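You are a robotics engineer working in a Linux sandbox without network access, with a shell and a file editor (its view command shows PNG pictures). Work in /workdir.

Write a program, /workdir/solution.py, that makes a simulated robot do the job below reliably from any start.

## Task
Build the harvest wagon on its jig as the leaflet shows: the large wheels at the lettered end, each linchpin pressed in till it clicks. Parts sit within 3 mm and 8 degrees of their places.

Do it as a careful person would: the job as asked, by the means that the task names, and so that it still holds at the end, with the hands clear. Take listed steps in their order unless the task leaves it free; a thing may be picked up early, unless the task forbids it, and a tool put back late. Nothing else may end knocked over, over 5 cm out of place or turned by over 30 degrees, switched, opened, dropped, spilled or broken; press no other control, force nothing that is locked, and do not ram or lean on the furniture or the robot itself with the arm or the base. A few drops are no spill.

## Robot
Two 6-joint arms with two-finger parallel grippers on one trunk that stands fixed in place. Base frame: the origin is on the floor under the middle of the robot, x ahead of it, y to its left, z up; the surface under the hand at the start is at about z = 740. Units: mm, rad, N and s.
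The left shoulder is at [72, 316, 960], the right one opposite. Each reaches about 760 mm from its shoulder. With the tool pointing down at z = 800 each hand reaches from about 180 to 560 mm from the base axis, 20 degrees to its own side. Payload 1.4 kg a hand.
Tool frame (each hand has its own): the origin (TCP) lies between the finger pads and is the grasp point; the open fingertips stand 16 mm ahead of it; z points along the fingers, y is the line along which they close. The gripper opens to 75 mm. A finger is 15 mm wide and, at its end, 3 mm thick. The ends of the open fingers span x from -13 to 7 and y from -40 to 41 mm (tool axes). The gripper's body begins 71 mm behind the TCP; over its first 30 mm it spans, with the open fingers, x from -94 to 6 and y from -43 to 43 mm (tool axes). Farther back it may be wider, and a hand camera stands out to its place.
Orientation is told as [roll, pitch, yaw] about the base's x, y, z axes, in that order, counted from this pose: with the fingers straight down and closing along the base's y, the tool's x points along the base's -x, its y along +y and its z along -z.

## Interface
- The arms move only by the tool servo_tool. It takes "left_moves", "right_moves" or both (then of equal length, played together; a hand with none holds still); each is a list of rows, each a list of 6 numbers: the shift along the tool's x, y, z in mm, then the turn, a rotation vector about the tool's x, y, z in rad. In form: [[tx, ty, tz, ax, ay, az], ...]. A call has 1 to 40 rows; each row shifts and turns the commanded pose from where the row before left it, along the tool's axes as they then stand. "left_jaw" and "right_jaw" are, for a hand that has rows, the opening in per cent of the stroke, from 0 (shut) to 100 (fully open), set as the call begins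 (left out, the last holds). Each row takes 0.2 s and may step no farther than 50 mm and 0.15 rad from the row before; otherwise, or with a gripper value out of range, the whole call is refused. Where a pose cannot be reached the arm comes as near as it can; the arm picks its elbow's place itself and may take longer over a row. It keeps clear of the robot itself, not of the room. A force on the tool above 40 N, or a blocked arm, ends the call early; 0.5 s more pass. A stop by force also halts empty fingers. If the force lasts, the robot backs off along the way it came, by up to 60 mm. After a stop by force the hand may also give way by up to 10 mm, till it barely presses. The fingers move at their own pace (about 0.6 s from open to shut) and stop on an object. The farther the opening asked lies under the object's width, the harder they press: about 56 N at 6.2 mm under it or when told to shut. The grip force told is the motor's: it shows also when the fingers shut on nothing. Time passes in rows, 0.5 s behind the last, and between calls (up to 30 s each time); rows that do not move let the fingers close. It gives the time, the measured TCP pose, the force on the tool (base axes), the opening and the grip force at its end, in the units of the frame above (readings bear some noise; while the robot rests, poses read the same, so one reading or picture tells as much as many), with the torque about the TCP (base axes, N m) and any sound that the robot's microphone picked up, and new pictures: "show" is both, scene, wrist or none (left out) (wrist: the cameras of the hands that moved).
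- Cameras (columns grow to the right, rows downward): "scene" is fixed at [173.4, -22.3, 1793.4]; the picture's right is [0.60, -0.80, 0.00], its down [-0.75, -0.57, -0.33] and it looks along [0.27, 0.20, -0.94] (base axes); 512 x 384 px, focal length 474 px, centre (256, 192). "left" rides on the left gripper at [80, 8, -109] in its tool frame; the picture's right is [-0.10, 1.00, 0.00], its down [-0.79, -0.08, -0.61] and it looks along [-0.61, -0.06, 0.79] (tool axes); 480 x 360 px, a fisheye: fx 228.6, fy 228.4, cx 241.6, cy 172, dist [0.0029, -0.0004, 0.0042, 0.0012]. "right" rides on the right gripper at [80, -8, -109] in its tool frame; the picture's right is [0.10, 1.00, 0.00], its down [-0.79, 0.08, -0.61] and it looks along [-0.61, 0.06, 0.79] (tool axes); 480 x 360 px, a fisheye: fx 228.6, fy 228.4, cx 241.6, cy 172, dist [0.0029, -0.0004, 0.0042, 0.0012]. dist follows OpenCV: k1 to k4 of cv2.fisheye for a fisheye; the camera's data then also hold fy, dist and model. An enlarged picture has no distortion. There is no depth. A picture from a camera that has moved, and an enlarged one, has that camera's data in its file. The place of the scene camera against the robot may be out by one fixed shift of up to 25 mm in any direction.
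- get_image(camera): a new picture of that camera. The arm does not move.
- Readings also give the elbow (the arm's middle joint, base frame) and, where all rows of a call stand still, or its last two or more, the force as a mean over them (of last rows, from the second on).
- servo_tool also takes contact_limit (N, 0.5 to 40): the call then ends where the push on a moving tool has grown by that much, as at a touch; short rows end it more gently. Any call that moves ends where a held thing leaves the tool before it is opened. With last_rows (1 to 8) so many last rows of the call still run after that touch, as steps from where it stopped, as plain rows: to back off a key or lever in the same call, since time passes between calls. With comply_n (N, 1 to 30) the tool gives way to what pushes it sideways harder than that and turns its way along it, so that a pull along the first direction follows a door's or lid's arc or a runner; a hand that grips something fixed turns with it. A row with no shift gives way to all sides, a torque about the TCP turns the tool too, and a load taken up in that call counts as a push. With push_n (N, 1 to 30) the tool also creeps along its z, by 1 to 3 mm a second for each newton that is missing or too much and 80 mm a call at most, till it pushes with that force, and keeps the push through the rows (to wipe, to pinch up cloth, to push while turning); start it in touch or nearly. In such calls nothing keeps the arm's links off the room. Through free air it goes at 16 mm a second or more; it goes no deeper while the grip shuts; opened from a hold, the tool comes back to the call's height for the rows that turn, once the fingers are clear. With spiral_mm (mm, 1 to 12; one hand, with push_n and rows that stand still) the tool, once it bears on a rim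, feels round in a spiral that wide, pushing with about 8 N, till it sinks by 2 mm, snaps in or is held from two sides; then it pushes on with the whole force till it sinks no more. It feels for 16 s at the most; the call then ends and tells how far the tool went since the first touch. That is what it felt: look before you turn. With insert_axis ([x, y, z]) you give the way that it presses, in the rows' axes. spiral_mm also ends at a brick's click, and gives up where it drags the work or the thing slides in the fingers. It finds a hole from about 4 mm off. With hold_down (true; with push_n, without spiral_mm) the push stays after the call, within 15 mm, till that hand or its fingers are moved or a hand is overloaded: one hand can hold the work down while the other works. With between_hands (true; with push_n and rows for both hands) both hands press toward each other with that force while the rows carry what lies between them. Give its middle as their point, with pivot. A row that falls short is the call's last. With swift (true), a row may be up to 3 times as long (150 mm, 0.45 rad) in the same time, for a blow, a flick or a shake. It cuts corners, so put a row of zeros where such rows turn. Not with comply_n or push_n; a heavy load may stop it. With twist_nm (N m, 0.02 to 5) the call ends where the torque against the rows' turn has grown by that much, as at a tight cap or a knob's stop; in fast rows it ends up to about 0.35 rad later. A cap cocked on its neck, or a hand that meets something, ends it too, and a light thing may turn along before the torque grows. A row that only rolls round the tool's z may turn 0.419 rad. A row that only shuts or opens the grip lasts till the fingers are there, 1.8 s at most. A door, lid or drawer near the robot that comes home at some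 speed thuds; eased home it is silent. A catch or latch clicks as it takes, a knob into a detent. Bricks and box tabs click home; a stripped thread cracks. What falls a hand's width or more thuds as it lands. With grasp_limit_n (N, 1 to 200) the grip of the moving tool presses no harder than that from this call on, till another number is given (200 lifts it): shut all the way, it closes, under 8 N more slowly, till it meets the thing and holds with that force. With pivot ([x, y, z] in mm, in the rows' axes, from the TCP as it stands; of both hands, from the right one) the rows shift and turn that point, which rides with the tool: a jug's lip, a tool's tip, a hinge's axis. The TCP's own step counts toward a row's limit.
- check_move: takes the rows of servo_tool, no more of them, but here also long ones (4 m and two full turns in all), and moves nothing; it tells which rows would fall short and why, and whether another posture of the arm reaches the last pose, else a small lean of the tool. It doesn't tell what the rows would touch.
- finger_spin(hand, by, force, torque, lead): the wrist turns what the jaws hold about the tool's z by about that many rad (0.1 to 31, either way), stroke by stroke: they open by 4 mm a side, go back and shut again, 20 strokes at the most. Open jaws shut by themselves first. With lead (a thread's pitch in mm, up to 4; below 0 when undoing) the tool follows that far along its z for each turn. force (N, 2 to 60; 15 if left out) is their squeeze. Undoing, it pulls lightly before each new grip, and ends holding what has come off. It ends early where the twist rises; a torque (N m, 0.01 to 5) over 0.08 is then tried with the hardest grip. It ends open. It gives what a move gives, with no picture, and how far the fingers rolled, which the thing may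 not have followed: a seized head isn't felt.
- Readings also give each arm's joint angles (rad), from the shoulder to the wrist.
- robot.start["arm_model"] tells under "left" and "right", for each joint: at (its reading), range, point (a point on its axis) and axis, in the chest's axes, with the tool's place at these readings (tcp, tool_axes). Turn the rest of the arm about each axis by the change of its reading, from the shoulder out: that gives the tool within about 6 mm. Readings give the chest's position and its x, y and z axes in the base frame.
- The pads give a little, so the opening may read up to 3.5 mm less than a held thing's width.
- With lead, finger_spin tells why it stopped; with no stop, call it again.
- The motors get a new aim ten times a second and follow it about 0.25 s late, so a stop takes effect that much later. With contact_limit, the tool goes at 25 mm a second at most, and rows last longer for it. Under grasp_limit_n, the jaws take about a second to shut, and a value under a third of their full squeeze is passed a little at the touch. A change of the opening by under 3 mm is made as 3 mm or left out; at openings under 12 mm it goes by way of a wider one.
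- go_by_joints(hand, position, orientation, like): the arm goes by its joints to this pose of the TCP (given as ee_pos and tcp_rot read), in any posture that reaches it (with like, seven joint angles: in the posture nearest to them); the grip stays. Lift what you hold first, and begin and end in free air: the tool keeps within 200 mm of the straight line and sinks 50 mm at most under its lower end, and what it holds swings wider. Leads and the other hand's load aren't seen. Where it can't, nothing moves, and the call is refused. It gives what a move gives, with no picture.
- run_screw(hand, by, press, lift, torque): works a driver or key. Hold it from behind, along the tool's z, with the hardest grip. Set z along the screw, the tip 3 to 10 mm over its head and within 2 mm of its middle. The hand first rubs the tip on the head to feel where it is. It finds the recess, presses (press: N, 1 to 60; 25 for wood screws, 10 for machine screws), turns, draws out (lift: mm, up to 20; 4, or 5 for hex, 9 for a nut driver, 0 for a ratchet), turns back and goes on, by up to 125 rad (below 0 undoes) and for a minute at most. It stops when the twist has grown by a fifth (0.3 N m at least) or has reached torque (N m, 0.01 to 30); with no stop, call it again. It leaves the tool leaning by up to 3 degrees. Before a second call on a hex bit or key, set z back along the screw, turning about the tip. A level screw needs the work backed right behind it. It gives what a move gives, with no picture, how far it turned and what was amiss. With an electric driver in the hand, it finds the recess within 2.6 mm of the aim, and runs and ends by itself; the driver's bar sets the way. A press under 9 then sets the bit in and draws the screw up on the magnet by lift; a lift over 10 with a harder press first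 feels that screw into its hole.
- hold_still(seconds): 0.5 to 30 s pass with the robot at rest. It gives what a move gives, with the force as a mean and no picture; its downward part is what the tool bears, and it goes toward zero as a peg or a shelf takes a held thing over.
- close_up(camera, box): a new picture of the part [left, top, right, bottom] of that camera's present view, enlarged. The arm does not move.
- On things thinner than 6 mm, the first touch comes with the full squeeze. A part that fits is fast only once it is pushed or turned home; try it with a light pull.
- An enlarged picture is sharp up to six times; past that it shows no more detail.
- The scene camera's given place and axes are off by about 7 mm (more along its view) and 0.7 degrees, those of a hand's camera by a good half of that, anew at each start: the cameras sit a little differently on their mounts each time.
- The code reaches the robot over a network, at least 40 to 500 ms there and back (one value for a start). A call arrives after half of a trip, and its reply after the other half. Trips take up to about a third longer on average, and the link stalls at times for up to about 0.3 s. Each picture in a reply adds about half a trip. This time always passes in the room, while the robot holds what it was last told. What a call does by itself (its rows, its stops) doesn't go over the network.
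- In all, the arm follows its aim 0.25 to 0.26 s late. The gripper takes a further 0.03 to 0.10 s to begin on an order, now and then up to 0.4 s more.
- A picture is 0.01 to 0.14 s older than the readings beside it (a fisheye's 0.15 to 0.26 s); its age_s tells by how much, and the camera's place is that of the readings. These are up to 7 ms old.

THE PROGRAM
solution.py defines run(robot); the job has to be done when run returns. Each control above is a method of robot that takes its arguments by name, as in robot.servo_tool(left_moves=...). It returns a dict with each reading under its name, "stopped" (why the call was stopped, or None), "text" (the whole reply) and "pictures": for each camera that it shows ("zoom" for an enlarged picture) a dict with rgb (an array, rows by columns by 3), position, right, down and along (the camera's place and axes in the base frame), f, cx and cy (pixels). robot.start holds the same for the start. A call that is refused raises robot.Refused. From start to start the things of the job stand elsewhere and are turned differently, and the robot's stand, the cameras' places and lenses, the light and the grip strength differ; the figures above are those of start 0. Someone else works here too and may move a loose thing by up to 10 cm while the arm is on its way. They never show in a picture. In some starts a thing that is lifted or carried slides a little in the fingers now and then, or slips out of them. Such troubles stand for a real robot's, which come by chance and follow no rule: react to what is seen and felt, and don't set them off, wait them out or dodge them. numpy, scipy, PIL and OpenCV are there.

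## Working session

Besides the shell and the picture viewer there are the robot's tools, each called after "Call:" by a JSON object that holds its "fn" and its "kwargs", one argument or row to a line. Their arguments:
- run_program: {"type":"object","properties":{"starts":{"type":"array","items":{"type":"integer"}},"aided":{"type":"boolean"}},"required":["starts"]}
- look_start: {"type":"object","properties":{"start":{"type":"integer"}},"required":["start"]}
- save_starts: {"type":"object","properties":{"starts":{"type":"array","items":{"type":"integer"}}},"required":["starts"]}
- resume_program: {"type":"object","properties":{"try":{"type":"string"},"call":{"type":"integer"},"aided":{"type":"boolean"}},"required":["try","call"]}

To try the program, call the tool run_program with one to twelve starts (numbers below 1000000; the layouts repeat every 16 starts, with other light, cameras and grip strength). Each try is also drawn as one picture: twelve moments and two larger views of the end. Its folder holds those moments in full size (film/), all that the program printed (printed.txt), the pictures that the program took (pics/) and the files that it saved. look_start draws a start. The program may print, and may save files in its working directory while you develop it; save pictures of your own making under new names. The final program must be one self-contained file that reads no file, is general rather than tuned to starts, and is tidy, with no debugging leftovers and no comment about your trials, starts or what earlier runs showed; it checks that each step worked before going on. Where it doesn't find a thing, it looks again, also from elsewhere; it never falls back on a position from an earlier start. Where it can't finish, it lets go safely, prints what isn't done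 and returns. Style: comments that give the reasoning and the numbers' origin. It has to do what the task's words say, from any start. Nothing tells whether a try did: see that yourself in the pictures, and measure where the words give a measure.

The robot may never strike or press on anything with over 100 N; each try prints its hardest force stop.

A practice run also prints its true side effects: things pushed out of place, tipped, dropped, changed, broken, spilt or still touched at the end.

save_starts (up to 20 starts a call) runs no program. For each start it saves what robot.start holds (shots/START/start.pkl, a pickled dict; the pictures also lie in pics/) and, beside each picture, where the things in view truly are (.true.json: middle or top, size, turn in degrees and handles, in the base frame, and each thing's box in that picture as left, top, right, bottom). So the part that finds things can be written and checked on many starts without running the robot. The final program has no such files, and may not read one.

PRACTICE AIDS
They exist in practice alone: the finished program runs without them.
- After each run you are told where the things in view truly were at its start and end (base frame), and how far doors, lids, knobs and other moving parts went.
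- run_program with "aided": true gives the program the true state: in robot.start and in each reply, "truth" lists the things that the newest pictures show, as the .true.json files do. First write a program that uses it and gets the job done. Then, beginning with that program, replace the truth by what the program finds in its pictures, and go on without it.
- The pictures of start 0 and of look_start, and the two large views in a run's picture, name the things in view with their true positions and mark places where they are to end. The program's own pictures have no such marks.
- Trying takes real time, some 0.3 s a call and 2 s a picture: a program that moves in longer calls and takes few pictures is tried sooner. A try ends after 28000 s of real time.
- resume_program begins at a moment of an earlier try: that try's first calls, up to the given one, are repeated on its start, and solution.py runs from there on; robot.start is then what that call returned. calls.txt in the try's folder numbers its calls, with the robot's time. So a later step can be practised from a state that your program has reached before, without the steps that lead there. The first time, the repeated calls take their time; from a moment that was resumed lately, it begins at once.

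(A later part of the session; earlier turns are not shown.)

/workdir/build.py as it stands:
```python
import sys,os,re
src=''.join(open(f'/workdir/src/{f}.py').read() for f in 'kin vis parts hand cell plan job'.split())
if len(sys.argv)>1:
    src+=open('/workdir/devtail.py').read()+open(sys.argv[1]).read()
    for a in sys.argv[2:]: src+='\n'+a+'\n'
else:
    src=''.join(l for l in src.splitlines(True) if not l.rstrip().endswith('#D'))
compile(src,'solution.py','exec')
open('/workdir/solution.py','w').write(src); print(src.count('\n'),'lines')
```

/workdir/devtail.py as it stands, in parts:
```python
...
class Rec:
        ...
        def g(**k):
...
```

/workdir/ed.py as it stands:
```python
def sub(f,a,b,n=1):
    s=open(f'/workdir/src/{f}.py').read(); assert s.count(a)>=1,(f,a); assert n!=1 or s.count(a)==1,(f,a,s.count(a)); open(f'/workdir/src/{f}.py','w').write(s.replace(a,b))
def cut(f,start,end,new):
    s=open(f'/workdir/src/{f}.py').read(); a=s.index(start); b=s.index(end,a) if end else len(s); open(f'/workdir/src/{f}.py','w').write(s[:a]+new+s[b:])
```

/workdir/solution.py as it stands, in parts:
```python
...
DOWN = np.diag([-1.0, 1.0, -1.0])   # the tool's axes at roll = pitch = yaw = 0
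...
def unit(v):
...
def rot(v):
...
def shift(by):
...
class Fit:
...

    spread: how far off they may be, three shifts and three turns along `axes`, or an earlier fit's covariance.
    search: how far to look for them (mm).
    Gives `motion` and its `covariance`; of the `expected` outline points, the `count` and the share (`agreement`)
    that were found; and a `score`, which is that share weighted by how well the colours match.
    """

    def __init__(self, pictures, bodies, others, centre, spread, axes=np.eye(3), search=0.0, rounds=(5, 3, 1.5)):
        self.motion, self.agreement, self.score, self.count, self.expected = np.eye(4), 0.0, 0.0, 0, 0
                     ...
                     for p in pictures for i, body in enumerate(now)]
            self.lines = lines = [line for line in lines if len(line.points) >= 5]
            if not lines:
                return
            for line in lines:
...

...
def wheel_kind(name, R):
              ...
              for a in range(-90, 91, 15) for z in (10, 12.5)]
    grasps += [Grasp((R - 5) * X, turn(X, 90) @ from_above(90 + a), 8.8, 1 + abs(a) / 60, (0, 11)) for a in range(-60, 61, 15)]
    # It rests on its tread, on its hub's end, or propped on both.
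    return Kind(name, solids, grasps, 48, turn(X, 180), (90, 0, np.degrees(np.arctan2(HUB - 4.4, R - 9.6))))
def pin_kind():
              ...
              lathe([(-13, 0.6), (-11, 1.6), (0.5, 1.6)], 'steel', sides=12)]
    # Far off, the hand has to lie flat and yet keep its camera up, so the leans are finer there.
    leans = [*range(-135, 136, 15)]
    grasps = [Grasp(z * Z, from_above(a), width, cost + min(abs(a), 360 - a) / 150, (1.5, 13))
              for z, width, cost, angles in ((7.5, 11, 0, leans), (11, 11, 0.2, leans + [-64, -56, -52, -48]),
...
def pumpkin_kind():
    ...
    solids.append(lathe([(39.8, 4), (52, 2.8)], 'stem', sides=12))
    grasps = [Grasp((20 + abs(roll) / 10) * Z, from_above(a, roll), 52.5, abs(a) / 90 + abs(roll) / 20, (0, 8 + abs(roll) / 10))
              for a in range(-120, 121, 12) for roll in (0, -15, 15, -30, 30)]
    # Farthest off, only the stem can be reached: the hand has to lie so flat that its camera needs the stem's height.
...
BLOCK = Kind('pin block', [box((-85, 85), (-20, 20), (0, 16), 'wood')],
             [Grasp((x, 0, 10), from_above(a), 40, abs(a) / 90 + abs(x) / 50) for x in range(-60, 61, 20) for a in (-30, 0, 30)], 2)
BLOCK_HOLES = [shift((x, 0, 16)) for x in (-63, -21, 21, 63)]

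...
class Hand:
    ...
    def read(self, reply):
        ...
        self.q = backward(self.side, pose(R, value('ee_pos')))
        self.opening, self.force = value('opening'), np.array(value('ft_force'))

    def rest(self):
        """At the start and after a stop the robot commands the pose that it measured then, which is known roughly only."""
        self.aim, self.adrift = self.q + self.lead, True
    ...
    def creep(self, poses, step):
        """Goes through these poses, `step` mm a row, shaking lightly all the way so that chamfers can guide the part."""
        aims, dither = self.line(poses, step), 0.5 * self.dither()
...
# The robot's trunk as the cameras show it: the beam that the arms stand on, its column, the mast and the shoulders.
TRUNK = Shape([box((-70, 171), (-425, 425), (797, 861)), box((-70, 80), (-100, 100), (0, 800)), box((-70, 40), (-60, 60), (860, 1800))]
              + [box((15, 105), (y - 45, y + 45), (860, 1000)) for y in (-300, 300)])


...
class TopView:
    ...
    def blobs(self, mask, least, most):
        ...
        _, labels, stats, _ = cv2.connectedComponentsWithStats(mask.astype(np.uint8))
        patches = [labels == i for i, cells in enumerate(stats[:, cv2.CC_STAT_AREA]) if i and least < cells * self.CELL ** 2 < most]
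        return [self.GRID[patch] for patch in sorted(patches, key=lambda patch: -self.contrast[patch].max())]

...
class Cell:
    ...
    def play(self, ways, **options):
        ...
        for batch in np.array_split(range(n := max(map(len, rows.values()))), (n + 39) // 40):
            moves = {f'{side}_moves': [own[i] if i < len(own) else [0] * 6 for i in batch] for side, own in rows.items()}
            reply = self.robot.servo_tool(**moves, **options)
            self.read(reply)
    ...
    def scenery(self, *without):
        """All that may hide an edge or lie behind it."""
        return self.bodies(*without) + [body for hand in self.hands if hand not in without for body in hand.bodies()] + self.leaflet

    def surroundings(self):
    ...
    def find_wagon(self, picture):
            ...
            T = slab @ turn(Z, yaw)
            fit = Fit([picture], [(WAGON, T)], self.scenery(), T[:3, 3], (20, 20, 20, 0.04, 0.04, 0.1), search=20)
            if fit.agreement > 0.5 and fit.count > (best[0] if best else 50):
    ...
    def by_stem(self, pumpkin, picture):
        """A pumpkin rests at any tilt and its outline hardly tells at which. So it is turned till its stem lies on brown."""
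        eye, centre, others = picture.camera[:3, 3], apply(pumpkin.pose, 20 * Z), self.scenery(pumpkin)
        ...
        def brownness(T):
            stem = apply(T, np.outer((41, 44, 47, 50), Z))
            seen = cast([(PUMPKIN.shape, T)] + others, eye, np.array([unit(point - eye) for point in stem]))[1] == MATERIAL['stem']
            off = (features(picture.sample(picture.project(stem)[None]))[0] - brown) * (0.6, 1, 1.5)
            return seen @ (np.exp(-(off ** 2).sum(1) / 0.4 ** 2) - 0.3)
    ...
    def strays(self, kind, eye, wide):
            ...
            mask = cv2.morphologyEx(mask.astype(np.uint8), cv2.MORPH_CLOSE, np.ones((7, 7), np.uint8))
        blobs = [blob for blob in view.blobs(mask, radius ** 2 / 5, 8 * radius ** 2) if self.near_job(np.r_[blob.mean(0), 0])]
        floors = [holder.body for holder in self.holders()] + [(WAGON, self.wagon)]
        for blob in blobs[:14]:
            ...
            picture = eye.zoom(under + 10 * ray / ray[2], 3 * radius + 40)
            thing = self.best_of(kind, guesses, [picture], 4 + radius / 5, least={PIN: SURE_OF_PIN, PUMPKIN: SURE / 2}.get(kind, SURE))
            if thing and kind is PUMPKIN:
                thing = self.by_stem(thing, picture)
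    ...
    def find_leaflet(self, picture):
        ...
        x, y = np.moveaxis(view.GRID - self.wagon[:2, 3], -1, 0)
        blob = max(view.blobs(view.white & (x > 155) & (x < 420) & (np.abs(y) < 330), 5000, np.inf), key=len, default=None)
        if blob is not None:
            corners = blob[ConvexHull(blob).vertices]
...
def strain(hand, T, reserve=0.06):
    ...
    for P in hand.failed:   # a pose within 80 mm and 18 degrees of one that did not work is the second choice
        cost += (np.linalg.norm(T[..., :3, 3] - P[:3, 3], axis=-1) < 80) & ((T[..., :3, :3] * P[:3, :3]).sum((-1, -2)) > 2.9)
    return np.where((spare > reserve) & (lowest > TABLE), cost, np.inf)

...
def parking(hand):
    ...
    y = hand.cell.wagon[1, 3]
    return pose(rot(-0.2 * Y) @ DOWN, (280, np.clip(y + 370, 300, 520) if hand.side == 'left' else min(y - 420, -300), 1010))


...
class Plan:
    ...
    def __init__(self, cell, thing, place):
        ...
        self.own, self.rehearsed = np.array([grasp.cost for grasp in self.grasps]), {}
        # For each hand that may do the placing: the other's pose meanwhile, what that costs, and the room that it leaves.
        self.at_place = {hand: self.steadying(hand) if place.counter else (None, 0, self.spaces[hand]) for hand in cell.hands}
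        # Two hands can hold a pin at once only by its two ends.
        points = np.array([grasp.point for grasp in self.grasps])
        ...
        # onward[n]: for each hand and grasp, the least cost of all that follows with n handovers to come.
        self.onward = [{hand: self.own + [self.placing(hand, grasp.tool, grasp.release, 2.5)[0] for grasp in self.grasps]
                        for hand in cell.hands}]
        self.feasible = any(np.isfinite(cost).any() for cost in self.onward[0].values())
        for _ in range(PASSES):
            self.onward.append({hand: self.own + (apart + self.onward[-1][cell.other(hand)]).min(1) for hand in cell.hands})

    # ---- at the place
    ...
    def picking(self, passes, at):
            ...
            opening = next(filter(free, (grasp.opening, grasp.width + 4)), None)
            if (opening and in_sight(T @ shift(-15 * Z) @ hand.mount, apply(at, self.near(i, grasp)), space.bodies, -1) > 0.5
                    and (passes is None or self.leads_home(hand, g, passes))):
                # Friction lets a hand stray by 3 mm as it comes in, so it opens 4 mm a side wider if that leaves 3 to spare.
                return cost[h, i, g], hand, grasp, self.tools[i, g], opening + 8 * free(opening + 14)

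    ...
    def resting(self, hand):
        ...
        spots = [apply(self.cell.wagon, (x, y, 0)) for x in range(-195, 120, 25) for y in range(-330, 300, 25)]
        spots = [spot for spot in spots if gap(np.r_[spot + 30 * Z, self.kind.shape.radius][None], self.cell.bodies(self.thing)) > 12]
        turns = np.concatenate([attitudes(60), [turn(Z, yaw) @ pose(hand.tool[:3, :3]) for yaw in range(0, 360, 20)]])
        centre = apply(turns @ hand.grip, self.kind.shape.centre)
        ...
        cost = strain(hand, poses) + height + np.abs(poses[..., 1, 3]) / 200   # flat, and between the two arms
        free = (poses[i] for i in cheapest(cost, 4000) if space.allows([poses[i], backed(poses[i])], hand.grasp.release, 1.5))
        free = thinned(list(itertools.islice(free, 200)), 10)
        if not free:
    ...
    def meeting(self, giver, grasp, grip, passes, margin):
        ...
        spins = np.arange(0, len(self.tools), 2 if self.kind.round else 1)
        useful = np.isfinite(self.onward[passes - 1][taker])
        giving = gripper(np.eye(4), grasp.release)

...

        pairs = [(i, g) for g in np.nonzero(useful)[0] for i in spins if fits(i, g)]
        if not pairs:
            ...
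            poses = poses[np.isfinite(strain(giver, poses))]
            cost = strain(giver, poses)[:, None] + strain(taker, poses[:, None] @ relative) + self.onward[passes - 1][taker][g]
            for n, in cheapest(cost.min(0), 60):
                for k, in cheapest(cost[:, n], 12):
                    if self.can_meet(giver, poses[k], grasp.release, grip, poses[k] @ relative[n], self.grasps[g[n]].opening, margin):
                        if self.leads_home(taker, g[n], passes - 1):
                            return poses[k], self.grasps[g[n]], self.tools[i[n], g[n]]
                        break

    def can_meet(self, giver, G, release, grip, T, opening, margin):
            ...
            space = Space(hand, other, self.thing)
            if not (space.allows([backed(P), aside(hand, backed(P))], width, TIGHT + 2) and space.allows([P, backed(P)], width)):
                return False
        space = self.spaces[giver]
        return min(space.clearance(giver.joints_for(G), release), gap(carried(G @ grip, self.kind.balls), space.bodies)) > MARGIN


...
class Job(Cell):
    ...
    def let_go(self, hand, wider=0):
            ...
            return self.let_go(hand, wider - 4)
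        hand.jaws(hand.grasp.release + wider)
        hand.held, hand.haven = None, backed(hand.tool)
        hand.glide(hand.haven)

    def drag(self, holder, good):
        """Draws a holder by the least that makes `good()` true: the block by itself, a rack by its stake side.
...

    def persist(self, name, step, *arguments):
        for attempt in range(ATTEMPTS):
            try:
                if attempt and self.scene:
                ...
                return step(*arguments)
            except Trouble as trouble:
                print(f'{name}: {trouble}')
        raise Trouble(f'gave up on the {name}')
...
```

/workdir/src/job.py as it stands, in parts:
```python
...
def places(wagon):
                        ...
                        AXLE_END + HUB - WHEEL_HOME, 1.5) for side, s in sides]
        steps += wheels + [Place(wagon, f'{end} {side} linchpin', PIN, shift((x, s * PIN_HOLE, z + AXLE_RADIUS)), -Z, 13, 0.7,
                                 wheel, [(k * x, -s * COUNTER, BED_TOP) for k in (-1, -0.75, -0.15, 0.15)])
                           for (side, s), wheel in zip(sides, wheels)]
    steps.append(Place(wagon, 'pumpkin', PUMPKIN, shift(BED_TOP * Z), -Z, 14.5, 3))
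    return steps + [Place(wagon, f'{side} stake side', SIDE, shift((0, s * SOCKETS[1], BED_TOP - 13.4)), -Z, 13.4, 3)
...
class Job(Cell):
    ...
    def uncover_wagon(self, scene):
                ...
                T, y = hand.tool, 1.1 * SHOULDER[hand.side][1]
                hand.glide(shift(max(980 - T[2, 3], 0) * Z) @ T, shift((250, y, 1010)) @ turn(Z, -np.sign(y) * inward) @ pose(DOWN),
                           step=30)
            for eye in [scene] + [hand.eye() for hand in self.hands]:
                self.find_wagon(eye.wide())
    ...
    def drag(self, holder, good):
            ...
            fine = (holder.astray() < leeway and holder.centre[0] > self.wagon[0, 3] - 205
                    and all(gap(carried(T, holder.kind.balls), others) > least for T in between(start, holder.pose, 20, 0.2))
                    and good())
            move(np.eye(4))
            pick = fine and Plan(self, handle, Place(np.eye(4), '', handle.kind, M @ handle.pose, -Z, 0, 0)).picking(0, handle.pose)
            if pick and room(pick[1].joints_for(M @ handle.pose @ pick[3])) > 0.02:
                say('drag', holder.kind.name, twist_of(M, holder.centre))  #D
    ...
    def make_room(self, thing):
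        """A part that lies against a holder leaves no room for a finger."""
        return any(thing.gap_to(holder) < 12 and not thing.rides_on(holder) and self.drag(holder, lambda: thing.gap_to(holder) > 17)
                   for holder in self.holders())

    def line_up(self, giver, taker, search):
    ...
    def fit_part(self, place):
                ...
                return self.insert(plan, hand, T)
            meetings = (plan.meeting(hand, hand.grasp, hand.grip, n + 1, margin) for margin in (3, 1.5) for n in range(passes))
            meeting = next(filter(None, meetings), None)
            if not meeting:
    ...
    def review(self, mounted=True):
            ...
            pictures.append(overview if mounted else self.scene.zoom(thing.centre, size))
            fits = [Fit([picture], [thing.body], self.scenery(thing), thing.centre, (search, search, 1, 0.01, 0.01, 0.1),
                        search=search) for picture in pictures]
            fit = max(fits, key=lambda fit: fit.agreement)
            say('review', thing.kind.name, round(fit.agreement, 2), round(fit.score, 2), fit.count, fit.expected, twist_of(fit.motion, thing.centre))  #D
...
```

```bash
cd /workdir; python3 - <<'E'
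from ed import *
import re
sub('vis','search=0.0, rounds=(5, 3, 1.5)):','search=0.0, rounds=(8, 5, 3, 1.5)):')
sub('vis','''    search: how far to look for them (mm).
''','''    search: how far to look for them (mm). rounds: how far each edge is then sought, round by round (px).
''')
s=open('src/job.py').read()
s=re.sub(r',\s+rounds=\(8, 5, 3, 1\.5\)\)',')',s); open('src/job.py','w').write(s)
sub('cell','''(20, 20, 20, 0.04, 0.04, 0.1), search=20)''','''(20, 20, 20, 0.04, 0.04, 0.1), search=20,
                      rounds=(5, 3, 1.5))''')
sub('parts','''1 + abs(a) / 60, (0, 11)) for a in range(-60, 61, 15)]''','''1 + abs(a) / 60, (0, 11))
               for a in range(-60, 61, 15)]''')
sub('parts','''    grasps = [Grasp((20 + abs(roll) / 10) * Z, from_above(a, roll), 52.5, abs(a) / 90 + abs(roll) / 20, (0, 8 + abs(roll) / 10))
              for a in range(-120, 121, 12) for roll in (0, -15, 15, -30, 30)]''','''    grasps = [Grasp((20 + abs(roll) / 10) * Z, from_above(a, roll), 52.5, abs(a) / 90 + abs(roll) / 20,
                    (0, 8 + abs(roll) / 10)) for a in range(-120, 121, 12) for roll in (0, -15, 15, -30, 30)]''')
sub('parts','''abs(a) / 90 + abs(x) / 50) for x in range(-60, 61, 20) for a in (-30, 0, 30)], 2)''','''abs(a) / 90 + abs(x) / 50)
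              for x in range(-60, 61, 20) for a in (-30, 0, 30)], 2)''')
sub('parts','''    # Far off, the hand has to lie flat and yet keep its camera up, so the leans are finer there.
    leans = [*range(-135, 136, 15)]
''','''    # Far off, the hand has to lie flat and yet keep its camera up, so the leans are finer there.
    leans = list(range(-135, 136, 15))
''')
sub('hand','''"""At the start and after a stop the robot commands the pose that it measured then, which is known roughly only."""''',
 '''"""At the start and after a stop the robot commands the pose that it measured, which is only roughly known."""''')
sub('hand','''"""Goes through these poses, `step` mm a row, shaking lightly all the way so that chamfers can guide the part."""''',
 '''"""Goes through these poses, `step` mm a row, shaking lightly so that chamfers can guide the part."""''')
sub('cell','''box((-70, 80), (-100, 100), (0, 800)), box((-70, 40), (-60, 60), (860, 1800))]
              + [box((15, 105), (y - 45, y + 45), (860, 1000)) for y in (-300, 300)])''','''box((-70, 80), (-100, 100), (0, 800)),
               box((-70, 40), (-60, 60), (860, 1800))]
              + [box((15, 105), (y - 45, y + 45), (860, 1000)) for y in (-300, 300)])''')
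sub('cell','''        patches = [labels == i for i, cells in enumerate(stats[:, cv2.CC_STAT_AREA]) if i and least < cells * self.CELL ** 2 < most]
''','''        areas = stats[:, cv2.CC_STAT_AREA] * self.CELL ** 2
        patches = [labels == i for i, area in enumerate(areas) if i and least < area < most]
''')
sub('cell','''for i in batch] for side, own in rows.items()}''','''for i in batch]
                     for side, own in rows.items()}''')
sub('cell','''        return self.bodies(*without) + [body for hand in self.hands if hand not in without for body in hand.bodies()] + self.leaflet
''','''        arms = [body for hand in self.hands if hand not in without for body in hand.bodies()]
        return self.bodies(*without) + arms + self.leaflet
''')
sub('cell','''"""A pumpkin rests at any tilt and its outline hardly tells at which. So it is turned till its stem lies on brown."""''',
 '''"""A pumpkin rests at any tilt, which its outline hardly tells. So it is turned till its stem lies on brown."""''')
sub('cell','''            seen = cast([(PUMPKIN.shape, T)] + others, eye, np.array([unit(point - eye) for point in stem]))[1] == MATERIAL['stem']
''','''            rays = np.array([unit(point - eye) for point in stem])
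            seen = cast([(PUMPKIN.shape, T)] + others, eye, rays)[1] == MATERIAL['stem']
''')
sub('cell','''8 * radius ** 2) if self.near_job(np.r_[blob.mean(0), 0])]''','''8 * radius ** 2)
                 if self.near_job(np.r_[blob.mean(0), 0])]''')
sub('cell','''            thing = self.best_of(kind, guesses, [picture], 4 + radius / 5, least={PIN: SURE_OF_PIN, PUMPKIN: SURE / 2}.get(kind, SURE))
''','''            least = {PIN: SURE_OF_PIN, PUMPKIN: SURE / 2}.get(kind, SURE)   # a pumpkin's real test comes next
            thing = self.best_of(kind, guesses, [picture], 4 + radius / 5, least=least)
''')
sub('cell','''        blob = max(view.blobs(view.white & (x > 155) & (x < 420) & (np.abs(y) < 330), 5000, np.inf), key=len, default=None)
''','''        beyond = (x > 155) & (x < 420) & (np.abs(y) < 330)
        blob = max(view.blobs(view.white & beyond, 5000, np.inf), key=len, default=None)
''')
sub('plan','''        cost += (np.linalg.norm(T[..., :3, 3] - P[:3, 3], axis=-1) < 80) & ((T[..., :3, :3] * P[:3, :3]).sum((-1, -2)) > 2.9)
''','''        near = np.linalg.norm(T[..., :3, 3] - P[:3, 3], axis=-1) < 80
        cost += near & ((T[..., :3, :3] * P[:3, :3]).sum((-1, -2)) > 2.9)
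''')
sub('plan','''    return pose(rot(-0.2 * Y) @ DOWN, (280, np.clip(y + 370, 300, 520) if hand.side == 'left' else min(y - 420, -300), 1010))
''','''    out = np.clip(y + 370, 300, 520) if hand.side == 'left' else min(y - 420, -300)
    return pose(rot(-0.2 * Y) @ DOWN, (280, out, 1010))
''')
sub('plan','''        # For each hand that may do the placing: the other's pose meanwhile, what that costs, and the room that it leaves.
        self.at_place = {hand: self.steadying(hand) if place.counter else (None, 0, self.spaces[hand]) for hand in cell.hands}
''','''        # For each hand that may do the placing: the other's pose meanwhile, what that costs, and the room it leaves.
        self.at_place = {hand: self.steadying(hand) if place.counter else (None, 0, self.spaces[hand])
                         for hand in cell.hands}
''')
sub('plan','''        self.onward = [{hand: self.own + [self.placing(hand, grasp.tool, grasp.release, 2.5)[0] for grasp in self.grasps]
''','''        self.onward = [{hand: self.own + [self.placing(hand, g.tool, g.release, 2.5)[0] for g in self.grasps]
''')
sub('plan','''(apart + self.onward[-1][cell.other(hand)]).min(1) for hand in cell.hands})''','''(apart + self.onward[-1][cell.other(hand)]).min(1)
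                                for hand in cell.hands})''')
sub('plan','''            if (opening and in_sight(T @ shift(-15 * Z) @ hand.mount, apply(at, self.near(i, grasp)), space.bodies, -1) > 0.5
                    and (passes is None or self.leads_home(hand, g, passes))):
                # Friction lets a hand stray by 3 mm as it comes in, so it opens 4 mm a side wider if that leaves 3 to spare.
''','''            camera = T @ shift(-15 * Z) @ hand.mount
            if (opening and in_sight(camera, apply(at, self.near(i, grasp)), space.bodies, -1) > 0.5
                    and (passes is None or self.leads_home(hand, g, passes))):
                # Friction lets a hand stray by 3 mm coming in, so it opens 4 mm a side wider if that leaves 3 to spare.
''')
sub('plan','''        spots = [spot for spot in spots if gap(np.r_[spot + 30 * Z, self.kind.shape.radius][None], self.cell.bodies(self.thing)) > 12]
''','''        others = self.cell.bodies(self.thing)
        spots = [spot for spot in spots if gap(np.r_[spot + 30 * Z, self.kind.shape.radius][None], others) > 12]
''')
sub('plan','''        free = (poses[i] for i in cheapest(cost, 4000) if space.allows(''','''        free = (poses[i] for i in cheapest(cost, 4000)
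                if space.allows(''')
sub('plan','''            cost = strain(giver, poses)[:, None] + strain(taker, poses[:, None] @ relative) + self.onward[passes - 1][taker][g]
''','''            cost = strain(giver, poses)[:, None] + strain(taker, poses[:, None] @ relative) + onward[g]
''')
sub('plan','''        useful = np.isfinite(self.onward[passes - 1][taker])
''','''        onward = self.onward[passes - 1][taker]
''')
sub('plan','''for g in np.nonzero(useful)[0] for''','''for g in np.nonzero(np.isfinite(onward))[0] for''')
sub('plan','''                    if self.can_meet(giver, poses[k], grasp.release, grip, poses[k] @ relative[n], self.grasps[g[n]].opening, margin):
                        if self.leads_home(taker, g[n], passes - 1):
                            return poses[k], self.grasps[g[n]], self.tools[i[n], g[n]]
''','''                    G, taking = poses[k], self.grasps[g[n]]
                    if self.can_meet(giver, G, grasp.release, grip, G @ relative[n], taking.opening, margin):
                        if self.leads_home(taker, g[n], passes - 1):
                            return G, taking, self.tools[i[n], g[n]]
''')
sub('plan','''width, TIGHT + 2) and space.allows([P, backed(P)], width)):''','''width, TIGHT + 2)
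                    and space.allows([P, backed(P)], width)):''')
sub('plan','''        space = self.spaces[giver]
        return min(space.clearance(giver.joints_for(G), release), gap(carried(G @ grip, self.kind.balls), space.bodies)) > MARGIN
''','''        space, load = self.spaces[giver], carried(G @ grip, self.kind.balls)
        return min(space.clearance(giver.joints_for(G), release), gap(load, space.bodies)) > MARGIN
''')
sub('job','''        steps += wheels + [Place(wagon, f'{end} {side} linchpin', PIN, shift((x, s * PIN_HOLE, z + AXLE_RADIUS)), -Z, 13, 0.7,
                                 wheel, [(k * x, -s * COUNTER, BED_TOP) for k in (-1, -0.75, -0.15, 0.15)])
                           for (side, s), wheel in zip(sides, wheels)]
''','''        pins = [Place(wagon, f'{end} {side} linchpin', PIN, shift((x, s * PIN_HOLE, z + AXLE_RADIUS)), -Z, 13, 0.7,
                      wheel, [(k * x, -s * COUNTER, BED_TOP) for k in (-1, -0.75, -0.15, 0.15)])
                for (side, s), wheel in zip(sides, wheels)]
        steps += wheels + pins
''')
sub('job','''                hand.glide(shift(max(980 - T[2, 3], 0) * Z) @ T, shift((250, y, 1010)) @ turn(Z, -np.sign(y) * inward) @ pose(DOWN),
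                           step=30)
''','''                back = shift((250, y, 1010)) @ turn(Z, -np.sign(y) * inward) @ pose(DOWN)
                hand.glide(shift(max(980 - T[2, 3], 0) * Z) @ T, back, step=30)
''')
sub('job','''                    and all(gap(carried(T, holder.kind.balls), others) > least for T in between(start, holder.pose, 20, 0.2))
''','''                    and all(gap(carried(T, holder.kind.balls), others) > least
                            for T in between(start, holder.pose, 20, 0.2))
''')
sub('job','''            pick = fine and Plan(self, handle, Place(np.eye(4), '', handle.kind, M @ handle.pose, -Z, 0, 0)).picking(0, handle.pose)
''','''            goal = Place(np.eye(4), holder.kind.name, handle.kind, M @ handle.pose, -Z, 0, 0)
            pick = fine and Plan(self, handle, goal).picking(0, handle.pose)
''')
sub('job','''room(pick[1].joints_for(M @ handle.pose @ pick[3]))''','''room(pick[1].joints_for(goal.pose @ pick[3]))''')
sub('job','''        return any(thing.gap_to(holder) < 12 and not thing.rides_on(holder) and self.drag(holder, lambda: thing.gap_to(holder) > 17)
                   for holder in self.holders())
''','''        return any(self.drag(holder, lambda: thing.gap_to(holder) > 17) for holder in self.holders()
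                   if thing.gap_to(holder) < 12 and not thing.rides_on(holder))
''')
sub('job','''n + 1, margin) for margin in (3, 1.5) for n in range(passes))''','''n + 1, margin)
                        for margin in (3, 1.5) for n in range(passes))''')
sub('job','''            fits = [Fit([picture], [thing.body], self.scenery(thing), thing.centre, (search, search, 1, 0.01, 0.01, 0.1),
                        search=search) for picture in pictures]
''','''            fits = [Fit([picture], [thing.body], self.scenery(thing), thing.centre,
                        (search, search, 1, 0.01, 0.01, 0.1), search=search) for picture in pictures]
''')
E
python3 build.py; awk '{ if (length($0)>120) print FNR": "$0 }' solution.py; grep -n "say(\|snap(\|DEV\|nominal" solution.py; cat > lint.py <<'E'
import ast,collections,re
src=open('/workdir/solution.py').read(); t=ast.parse(src)
names=collections.Counter(re.findall(r'[A-Za-z_]\w*',re.sub(r'#.*','',src)))
for n in ast.walk(t):
    if isinstance(n,(ast.FunctionDef,ast.ClassDef)) and names[n.name]<2 and n.name not in('run',): print('unused def',n.name)
    if isinstance(n,ast.Attribute) and isinstance(n.ctx,ast.Store) and not any(isinstance(m,ast.Attribute) and m.attr==n.attr and isinstance(m.ctx,ast.Load) for m in ast.walk(t)): print('attr never read',n.attr,n.lineno)
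for f in ast.walk(t):
    if isinstance(f,(ast.FunctionDef,ast.Module)):
        st={n.id for n in ast.walk(f) if isinstance(n,ast.Name) and isinstance(n.ctx,ast.Store)}
        if isinstance(f,ast.FunctionDef): st|={a.arg for a in f.args.args}-{'self'}
        ld={n.id for n in ast.walk(f) if isinstance(n,ast.Name) and isinstance(n.ctx,ast.Load)}
        if st-ld-{'_'}: print(getattr(f,'name','module'),st-ld-{'_'})
import builtins
defined={n.id for n in ast.walk(t) if isinstance(n,ast.Name) and isinstance(n.ctx,ast.Store)}|{n.name for n in ast.walk(t) if isinstance(n,(ast.FunctionDef,ast.ClassDef,ast.ExceptHandler))}|{n.arg for n in ast.walk(t) if isinstance(n,ast.arg)}|{(a.asname or a.name) for n in ast.walk(t) if isinstance(n,(ast.Import,ast.ImportFrom)) for a in n.names}|set(dir(builtins))
print('undefined',{n.id for n in ast.walk(t) if isinstance(n,ast.Name)}-defined)
E
python3 lint.py; cat devtail.py
```

```text
2239 lines
1777:         fit = Fit(pictures, [(WAGON, self.wagon)], self.scenery(WAGON), spot, (4, 4, 4, 0.02, 0.02, 0.02), search=search)
1929:             fit = Fit([giver.eye().zoom(apply(taker.tool, PINCH * Z), 60)], bodies[:2], self.scenery(taker) + bodies[2:],
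attr never read sure 397
attr never read lines 419
attr never read force 689
module {'GRID'}
undefined set()


# ================================================================= development only
import pickle, time, traceback, os, sys
np.set_printoptions(precision=2, suppress=True, linewidth=170)
DEV = dict(n=0, log=[], fits=0, t0=time.time(), clock=0, quiet=False)
DEVF = open('dev.txt', 'w') if __name__ != 'dev' else sys.stdout
def say(*a):
    print(f"[{DEV['n']} {DEV['clock']:.0f}s]", *a, file=DEVF, flush=True)
class Rec:
    def __init__(s, robot):
        s.r = robot; s.start = robot.start; s.Refused = robot.Refused
    def __getattr__(s, n):
        f = getattr(s.r, n)
        def g(**k):
            DEV['n'] += 1
            try:
                o = f(**k)
            except s.Refused as e:
                DEV['log'].append((n, k, str(e))); raise
            small = dict(o); small['pictures'] = {c: {a: b for a, b in p.items() if a != 'rgb'} for c, p in o.get('pictures', {}).items()}
            DEV['log'].append((n, k, small)); DEV['clock'] = o.get('clock', DEV['clock'])
            odd = [l for l in o.get('text', '').split('\n') if not l.startswith(('clock', 'left_', 'right_', 'chest', 'left joints', 'right joints', 'stops so far'))]
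            if n == 'servo_tool' and (odd or o.get('stopped')): say('TEXT', odd, o.get('stopped'))
            for c, p in o.get('pictures', {}).items(): p['call'] = DEV['n']
            return o
        return g
_pinit = Picture.__init__
def _pi(self, data, camera=None):
    _pinit(self, data, camera); self.call = data.get('call', 0)
Picture.__init__ = _pi
_finit = Fit.__init__
def _name(shape):
    for k, v in globals().items():
        if v is shape or (isinstance(v, Kind) and v.shape is shape): return k
    return 'TIPS'
def _fi(self, pictures, bodies, others, centre, *a, **k):
    _finit(self, pictures, bodies, others, centre, *a, **k)
    for p in pictures: DEV.setdefault('cams', {})[p.call] = p.camera
    tw = twist_of(self.motion, centre); who = sys._getframe(1).f_code.co_name
    sd = np.sqrt(np.diag(self.covariance))
    if who not in ('best_of', 'find_wagon', 'review') or DEV.get('all'):
        say(f'  fit {_name(bodies[0][0])} {who} pics {[p.call for p in pictures]} agree {self.agreement:.2f} n {self.count}/{self.expected} move', tw[:3], np.degrees(tw[3:]), 'sd', sd[:3])
    for line in getattr(self, 'lines', []):
        if hasattr(line, 'home'):
            DEV.setdefault('marks', []).append((line.picture.call, _name(bodies[0][0]), who, self.agreement,
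                line.picture.project(apply(self.motion, line.home)).astype(np.float32), line.found.astype(np.float32), line.normal.astype(np.float16), line.sure.astype(np.float16)))
Fit.__init__ = _fi
def dump(job):
    return dict(wagon=job.wagon, base=job.base, scene=job.scene and job.scene.lens.camera, leaflet=[b[0][0].corners for b in job.leaflet],
        things=[(t.kind.name, t.pose, t.mounted) for t in job.things], call=DEV['n'],
        hands=[dict(errors=h.errors, seat=h.seat, trim=h.trim, q=h.q, aim=h.aim, lead=h.lead, opening=h.opening, grip=h.grip,
                    held=job.things.index(h.held) if h.held in job.things else None, grasp=h.held.kind.grasps.index(h.grasp) if h.held else None) for h in job.hands])
def snap(job, tag):
    DEV.setdefault('snaps', []).append((tag, dump(job)))
_run = run
def dev_run(robot, main):
    job = Job(Rec(robot))
    try:
        main(job)
    except Exception:
        say(traceback.format_exc()); print('CRASH', traceback.format_exc().split('\n')[-2])
    snap(job, 'end')
    say('real', round(time.time() - DEV['t0']), 'cpu', round(time.process_time()), 'pictures', sum(len(l[2]['pictures']) for l in DEV['log'] if isinstance(l[2], dict)))
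    pickle.dump({k: DEV.get(k) for k in ('log', 'marks', 'snaps', 'cams', 'cands')}, open('log.pkl', 'wb'))
```

```bash
cd /workdir; python3 - <<'E'
from ed import *
sub('job','''        fit = Fit(pictures, [(WAGON, self.wagon)], self.scenery(WAGON), spot, (4, 4, 4, 0.02, 0.02, 0.02), search=search)
''','''        fit = Fit(pictures, [(WAGON, self.wagon)], self.scenery(WAGON), spot, (4, 4, 4, 0.02, 0.02, 0.02),
                  search=search)
''')
sub('job','''            fit = Fit([giver.eye().zoom(apply(taker.tool, PINCH * Z), 60)], bodies[:2], self.scenery(taker) + bodies[2:],
                      thing.centre, spread, search=search)
''','''            picture = giver.eye().zoom(apply(taker.tool, PINCH * Z), 60)
            fit = Fit([picture], bodies[:2], self.scenery(taker) + bodies[2:], thing.centre, spread, search=search)
''')
sub('vis','''            self.lines = lines = [line for line in lines if len(line.points) >= 5]
''','''            lines = [line for line in lines if len(line.points) >= 5]
            self.lines = lines  #D
''')
sub('hand','''        self.opening, self.force = value('opening'), np.array(value('ft_force'))
''','''        self.opening = value('opening')
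        self.force = np.array(value('ft_force'))  #D
''')
sub('job','''        hand.jaws(hand.grasp.release + wider)
        hand.held, hand.haven = None, backed(hand.tool)
        hand.glide(hand.haven)
''','''        hand.held, hand.haven = None, backed(hand.tool)
        hand.jaws(hand.grasp.release + wider)
        hand.glide(backed(hand.tool))
''')
sub('job','''    def persist(self, name, step, *arguments):
        for attempt''','''    def persist(self, name, step, *arguments):
        """Tries a step till it works. A refused call, or a fit that breaks down, is trouble like any other."""
        for attempt''')
sub('job','''            except Trouble as trouble:
                print(f'{name}: {trouble}')''','''            except (Trouble, self.robot.Refused, ValueError) as trouble:
                print(f'{name}: {trouble}')''')
E
python3 build.py; awk '{ if (length($0)>120) print FNR": "$0 }' solution.py; python3 lint.py; mkdir -p old/v9 && cp -r src old/v9/
```

```text
2241 lines
attr never read sure 397
module {'GRID'}
undefined set()
```

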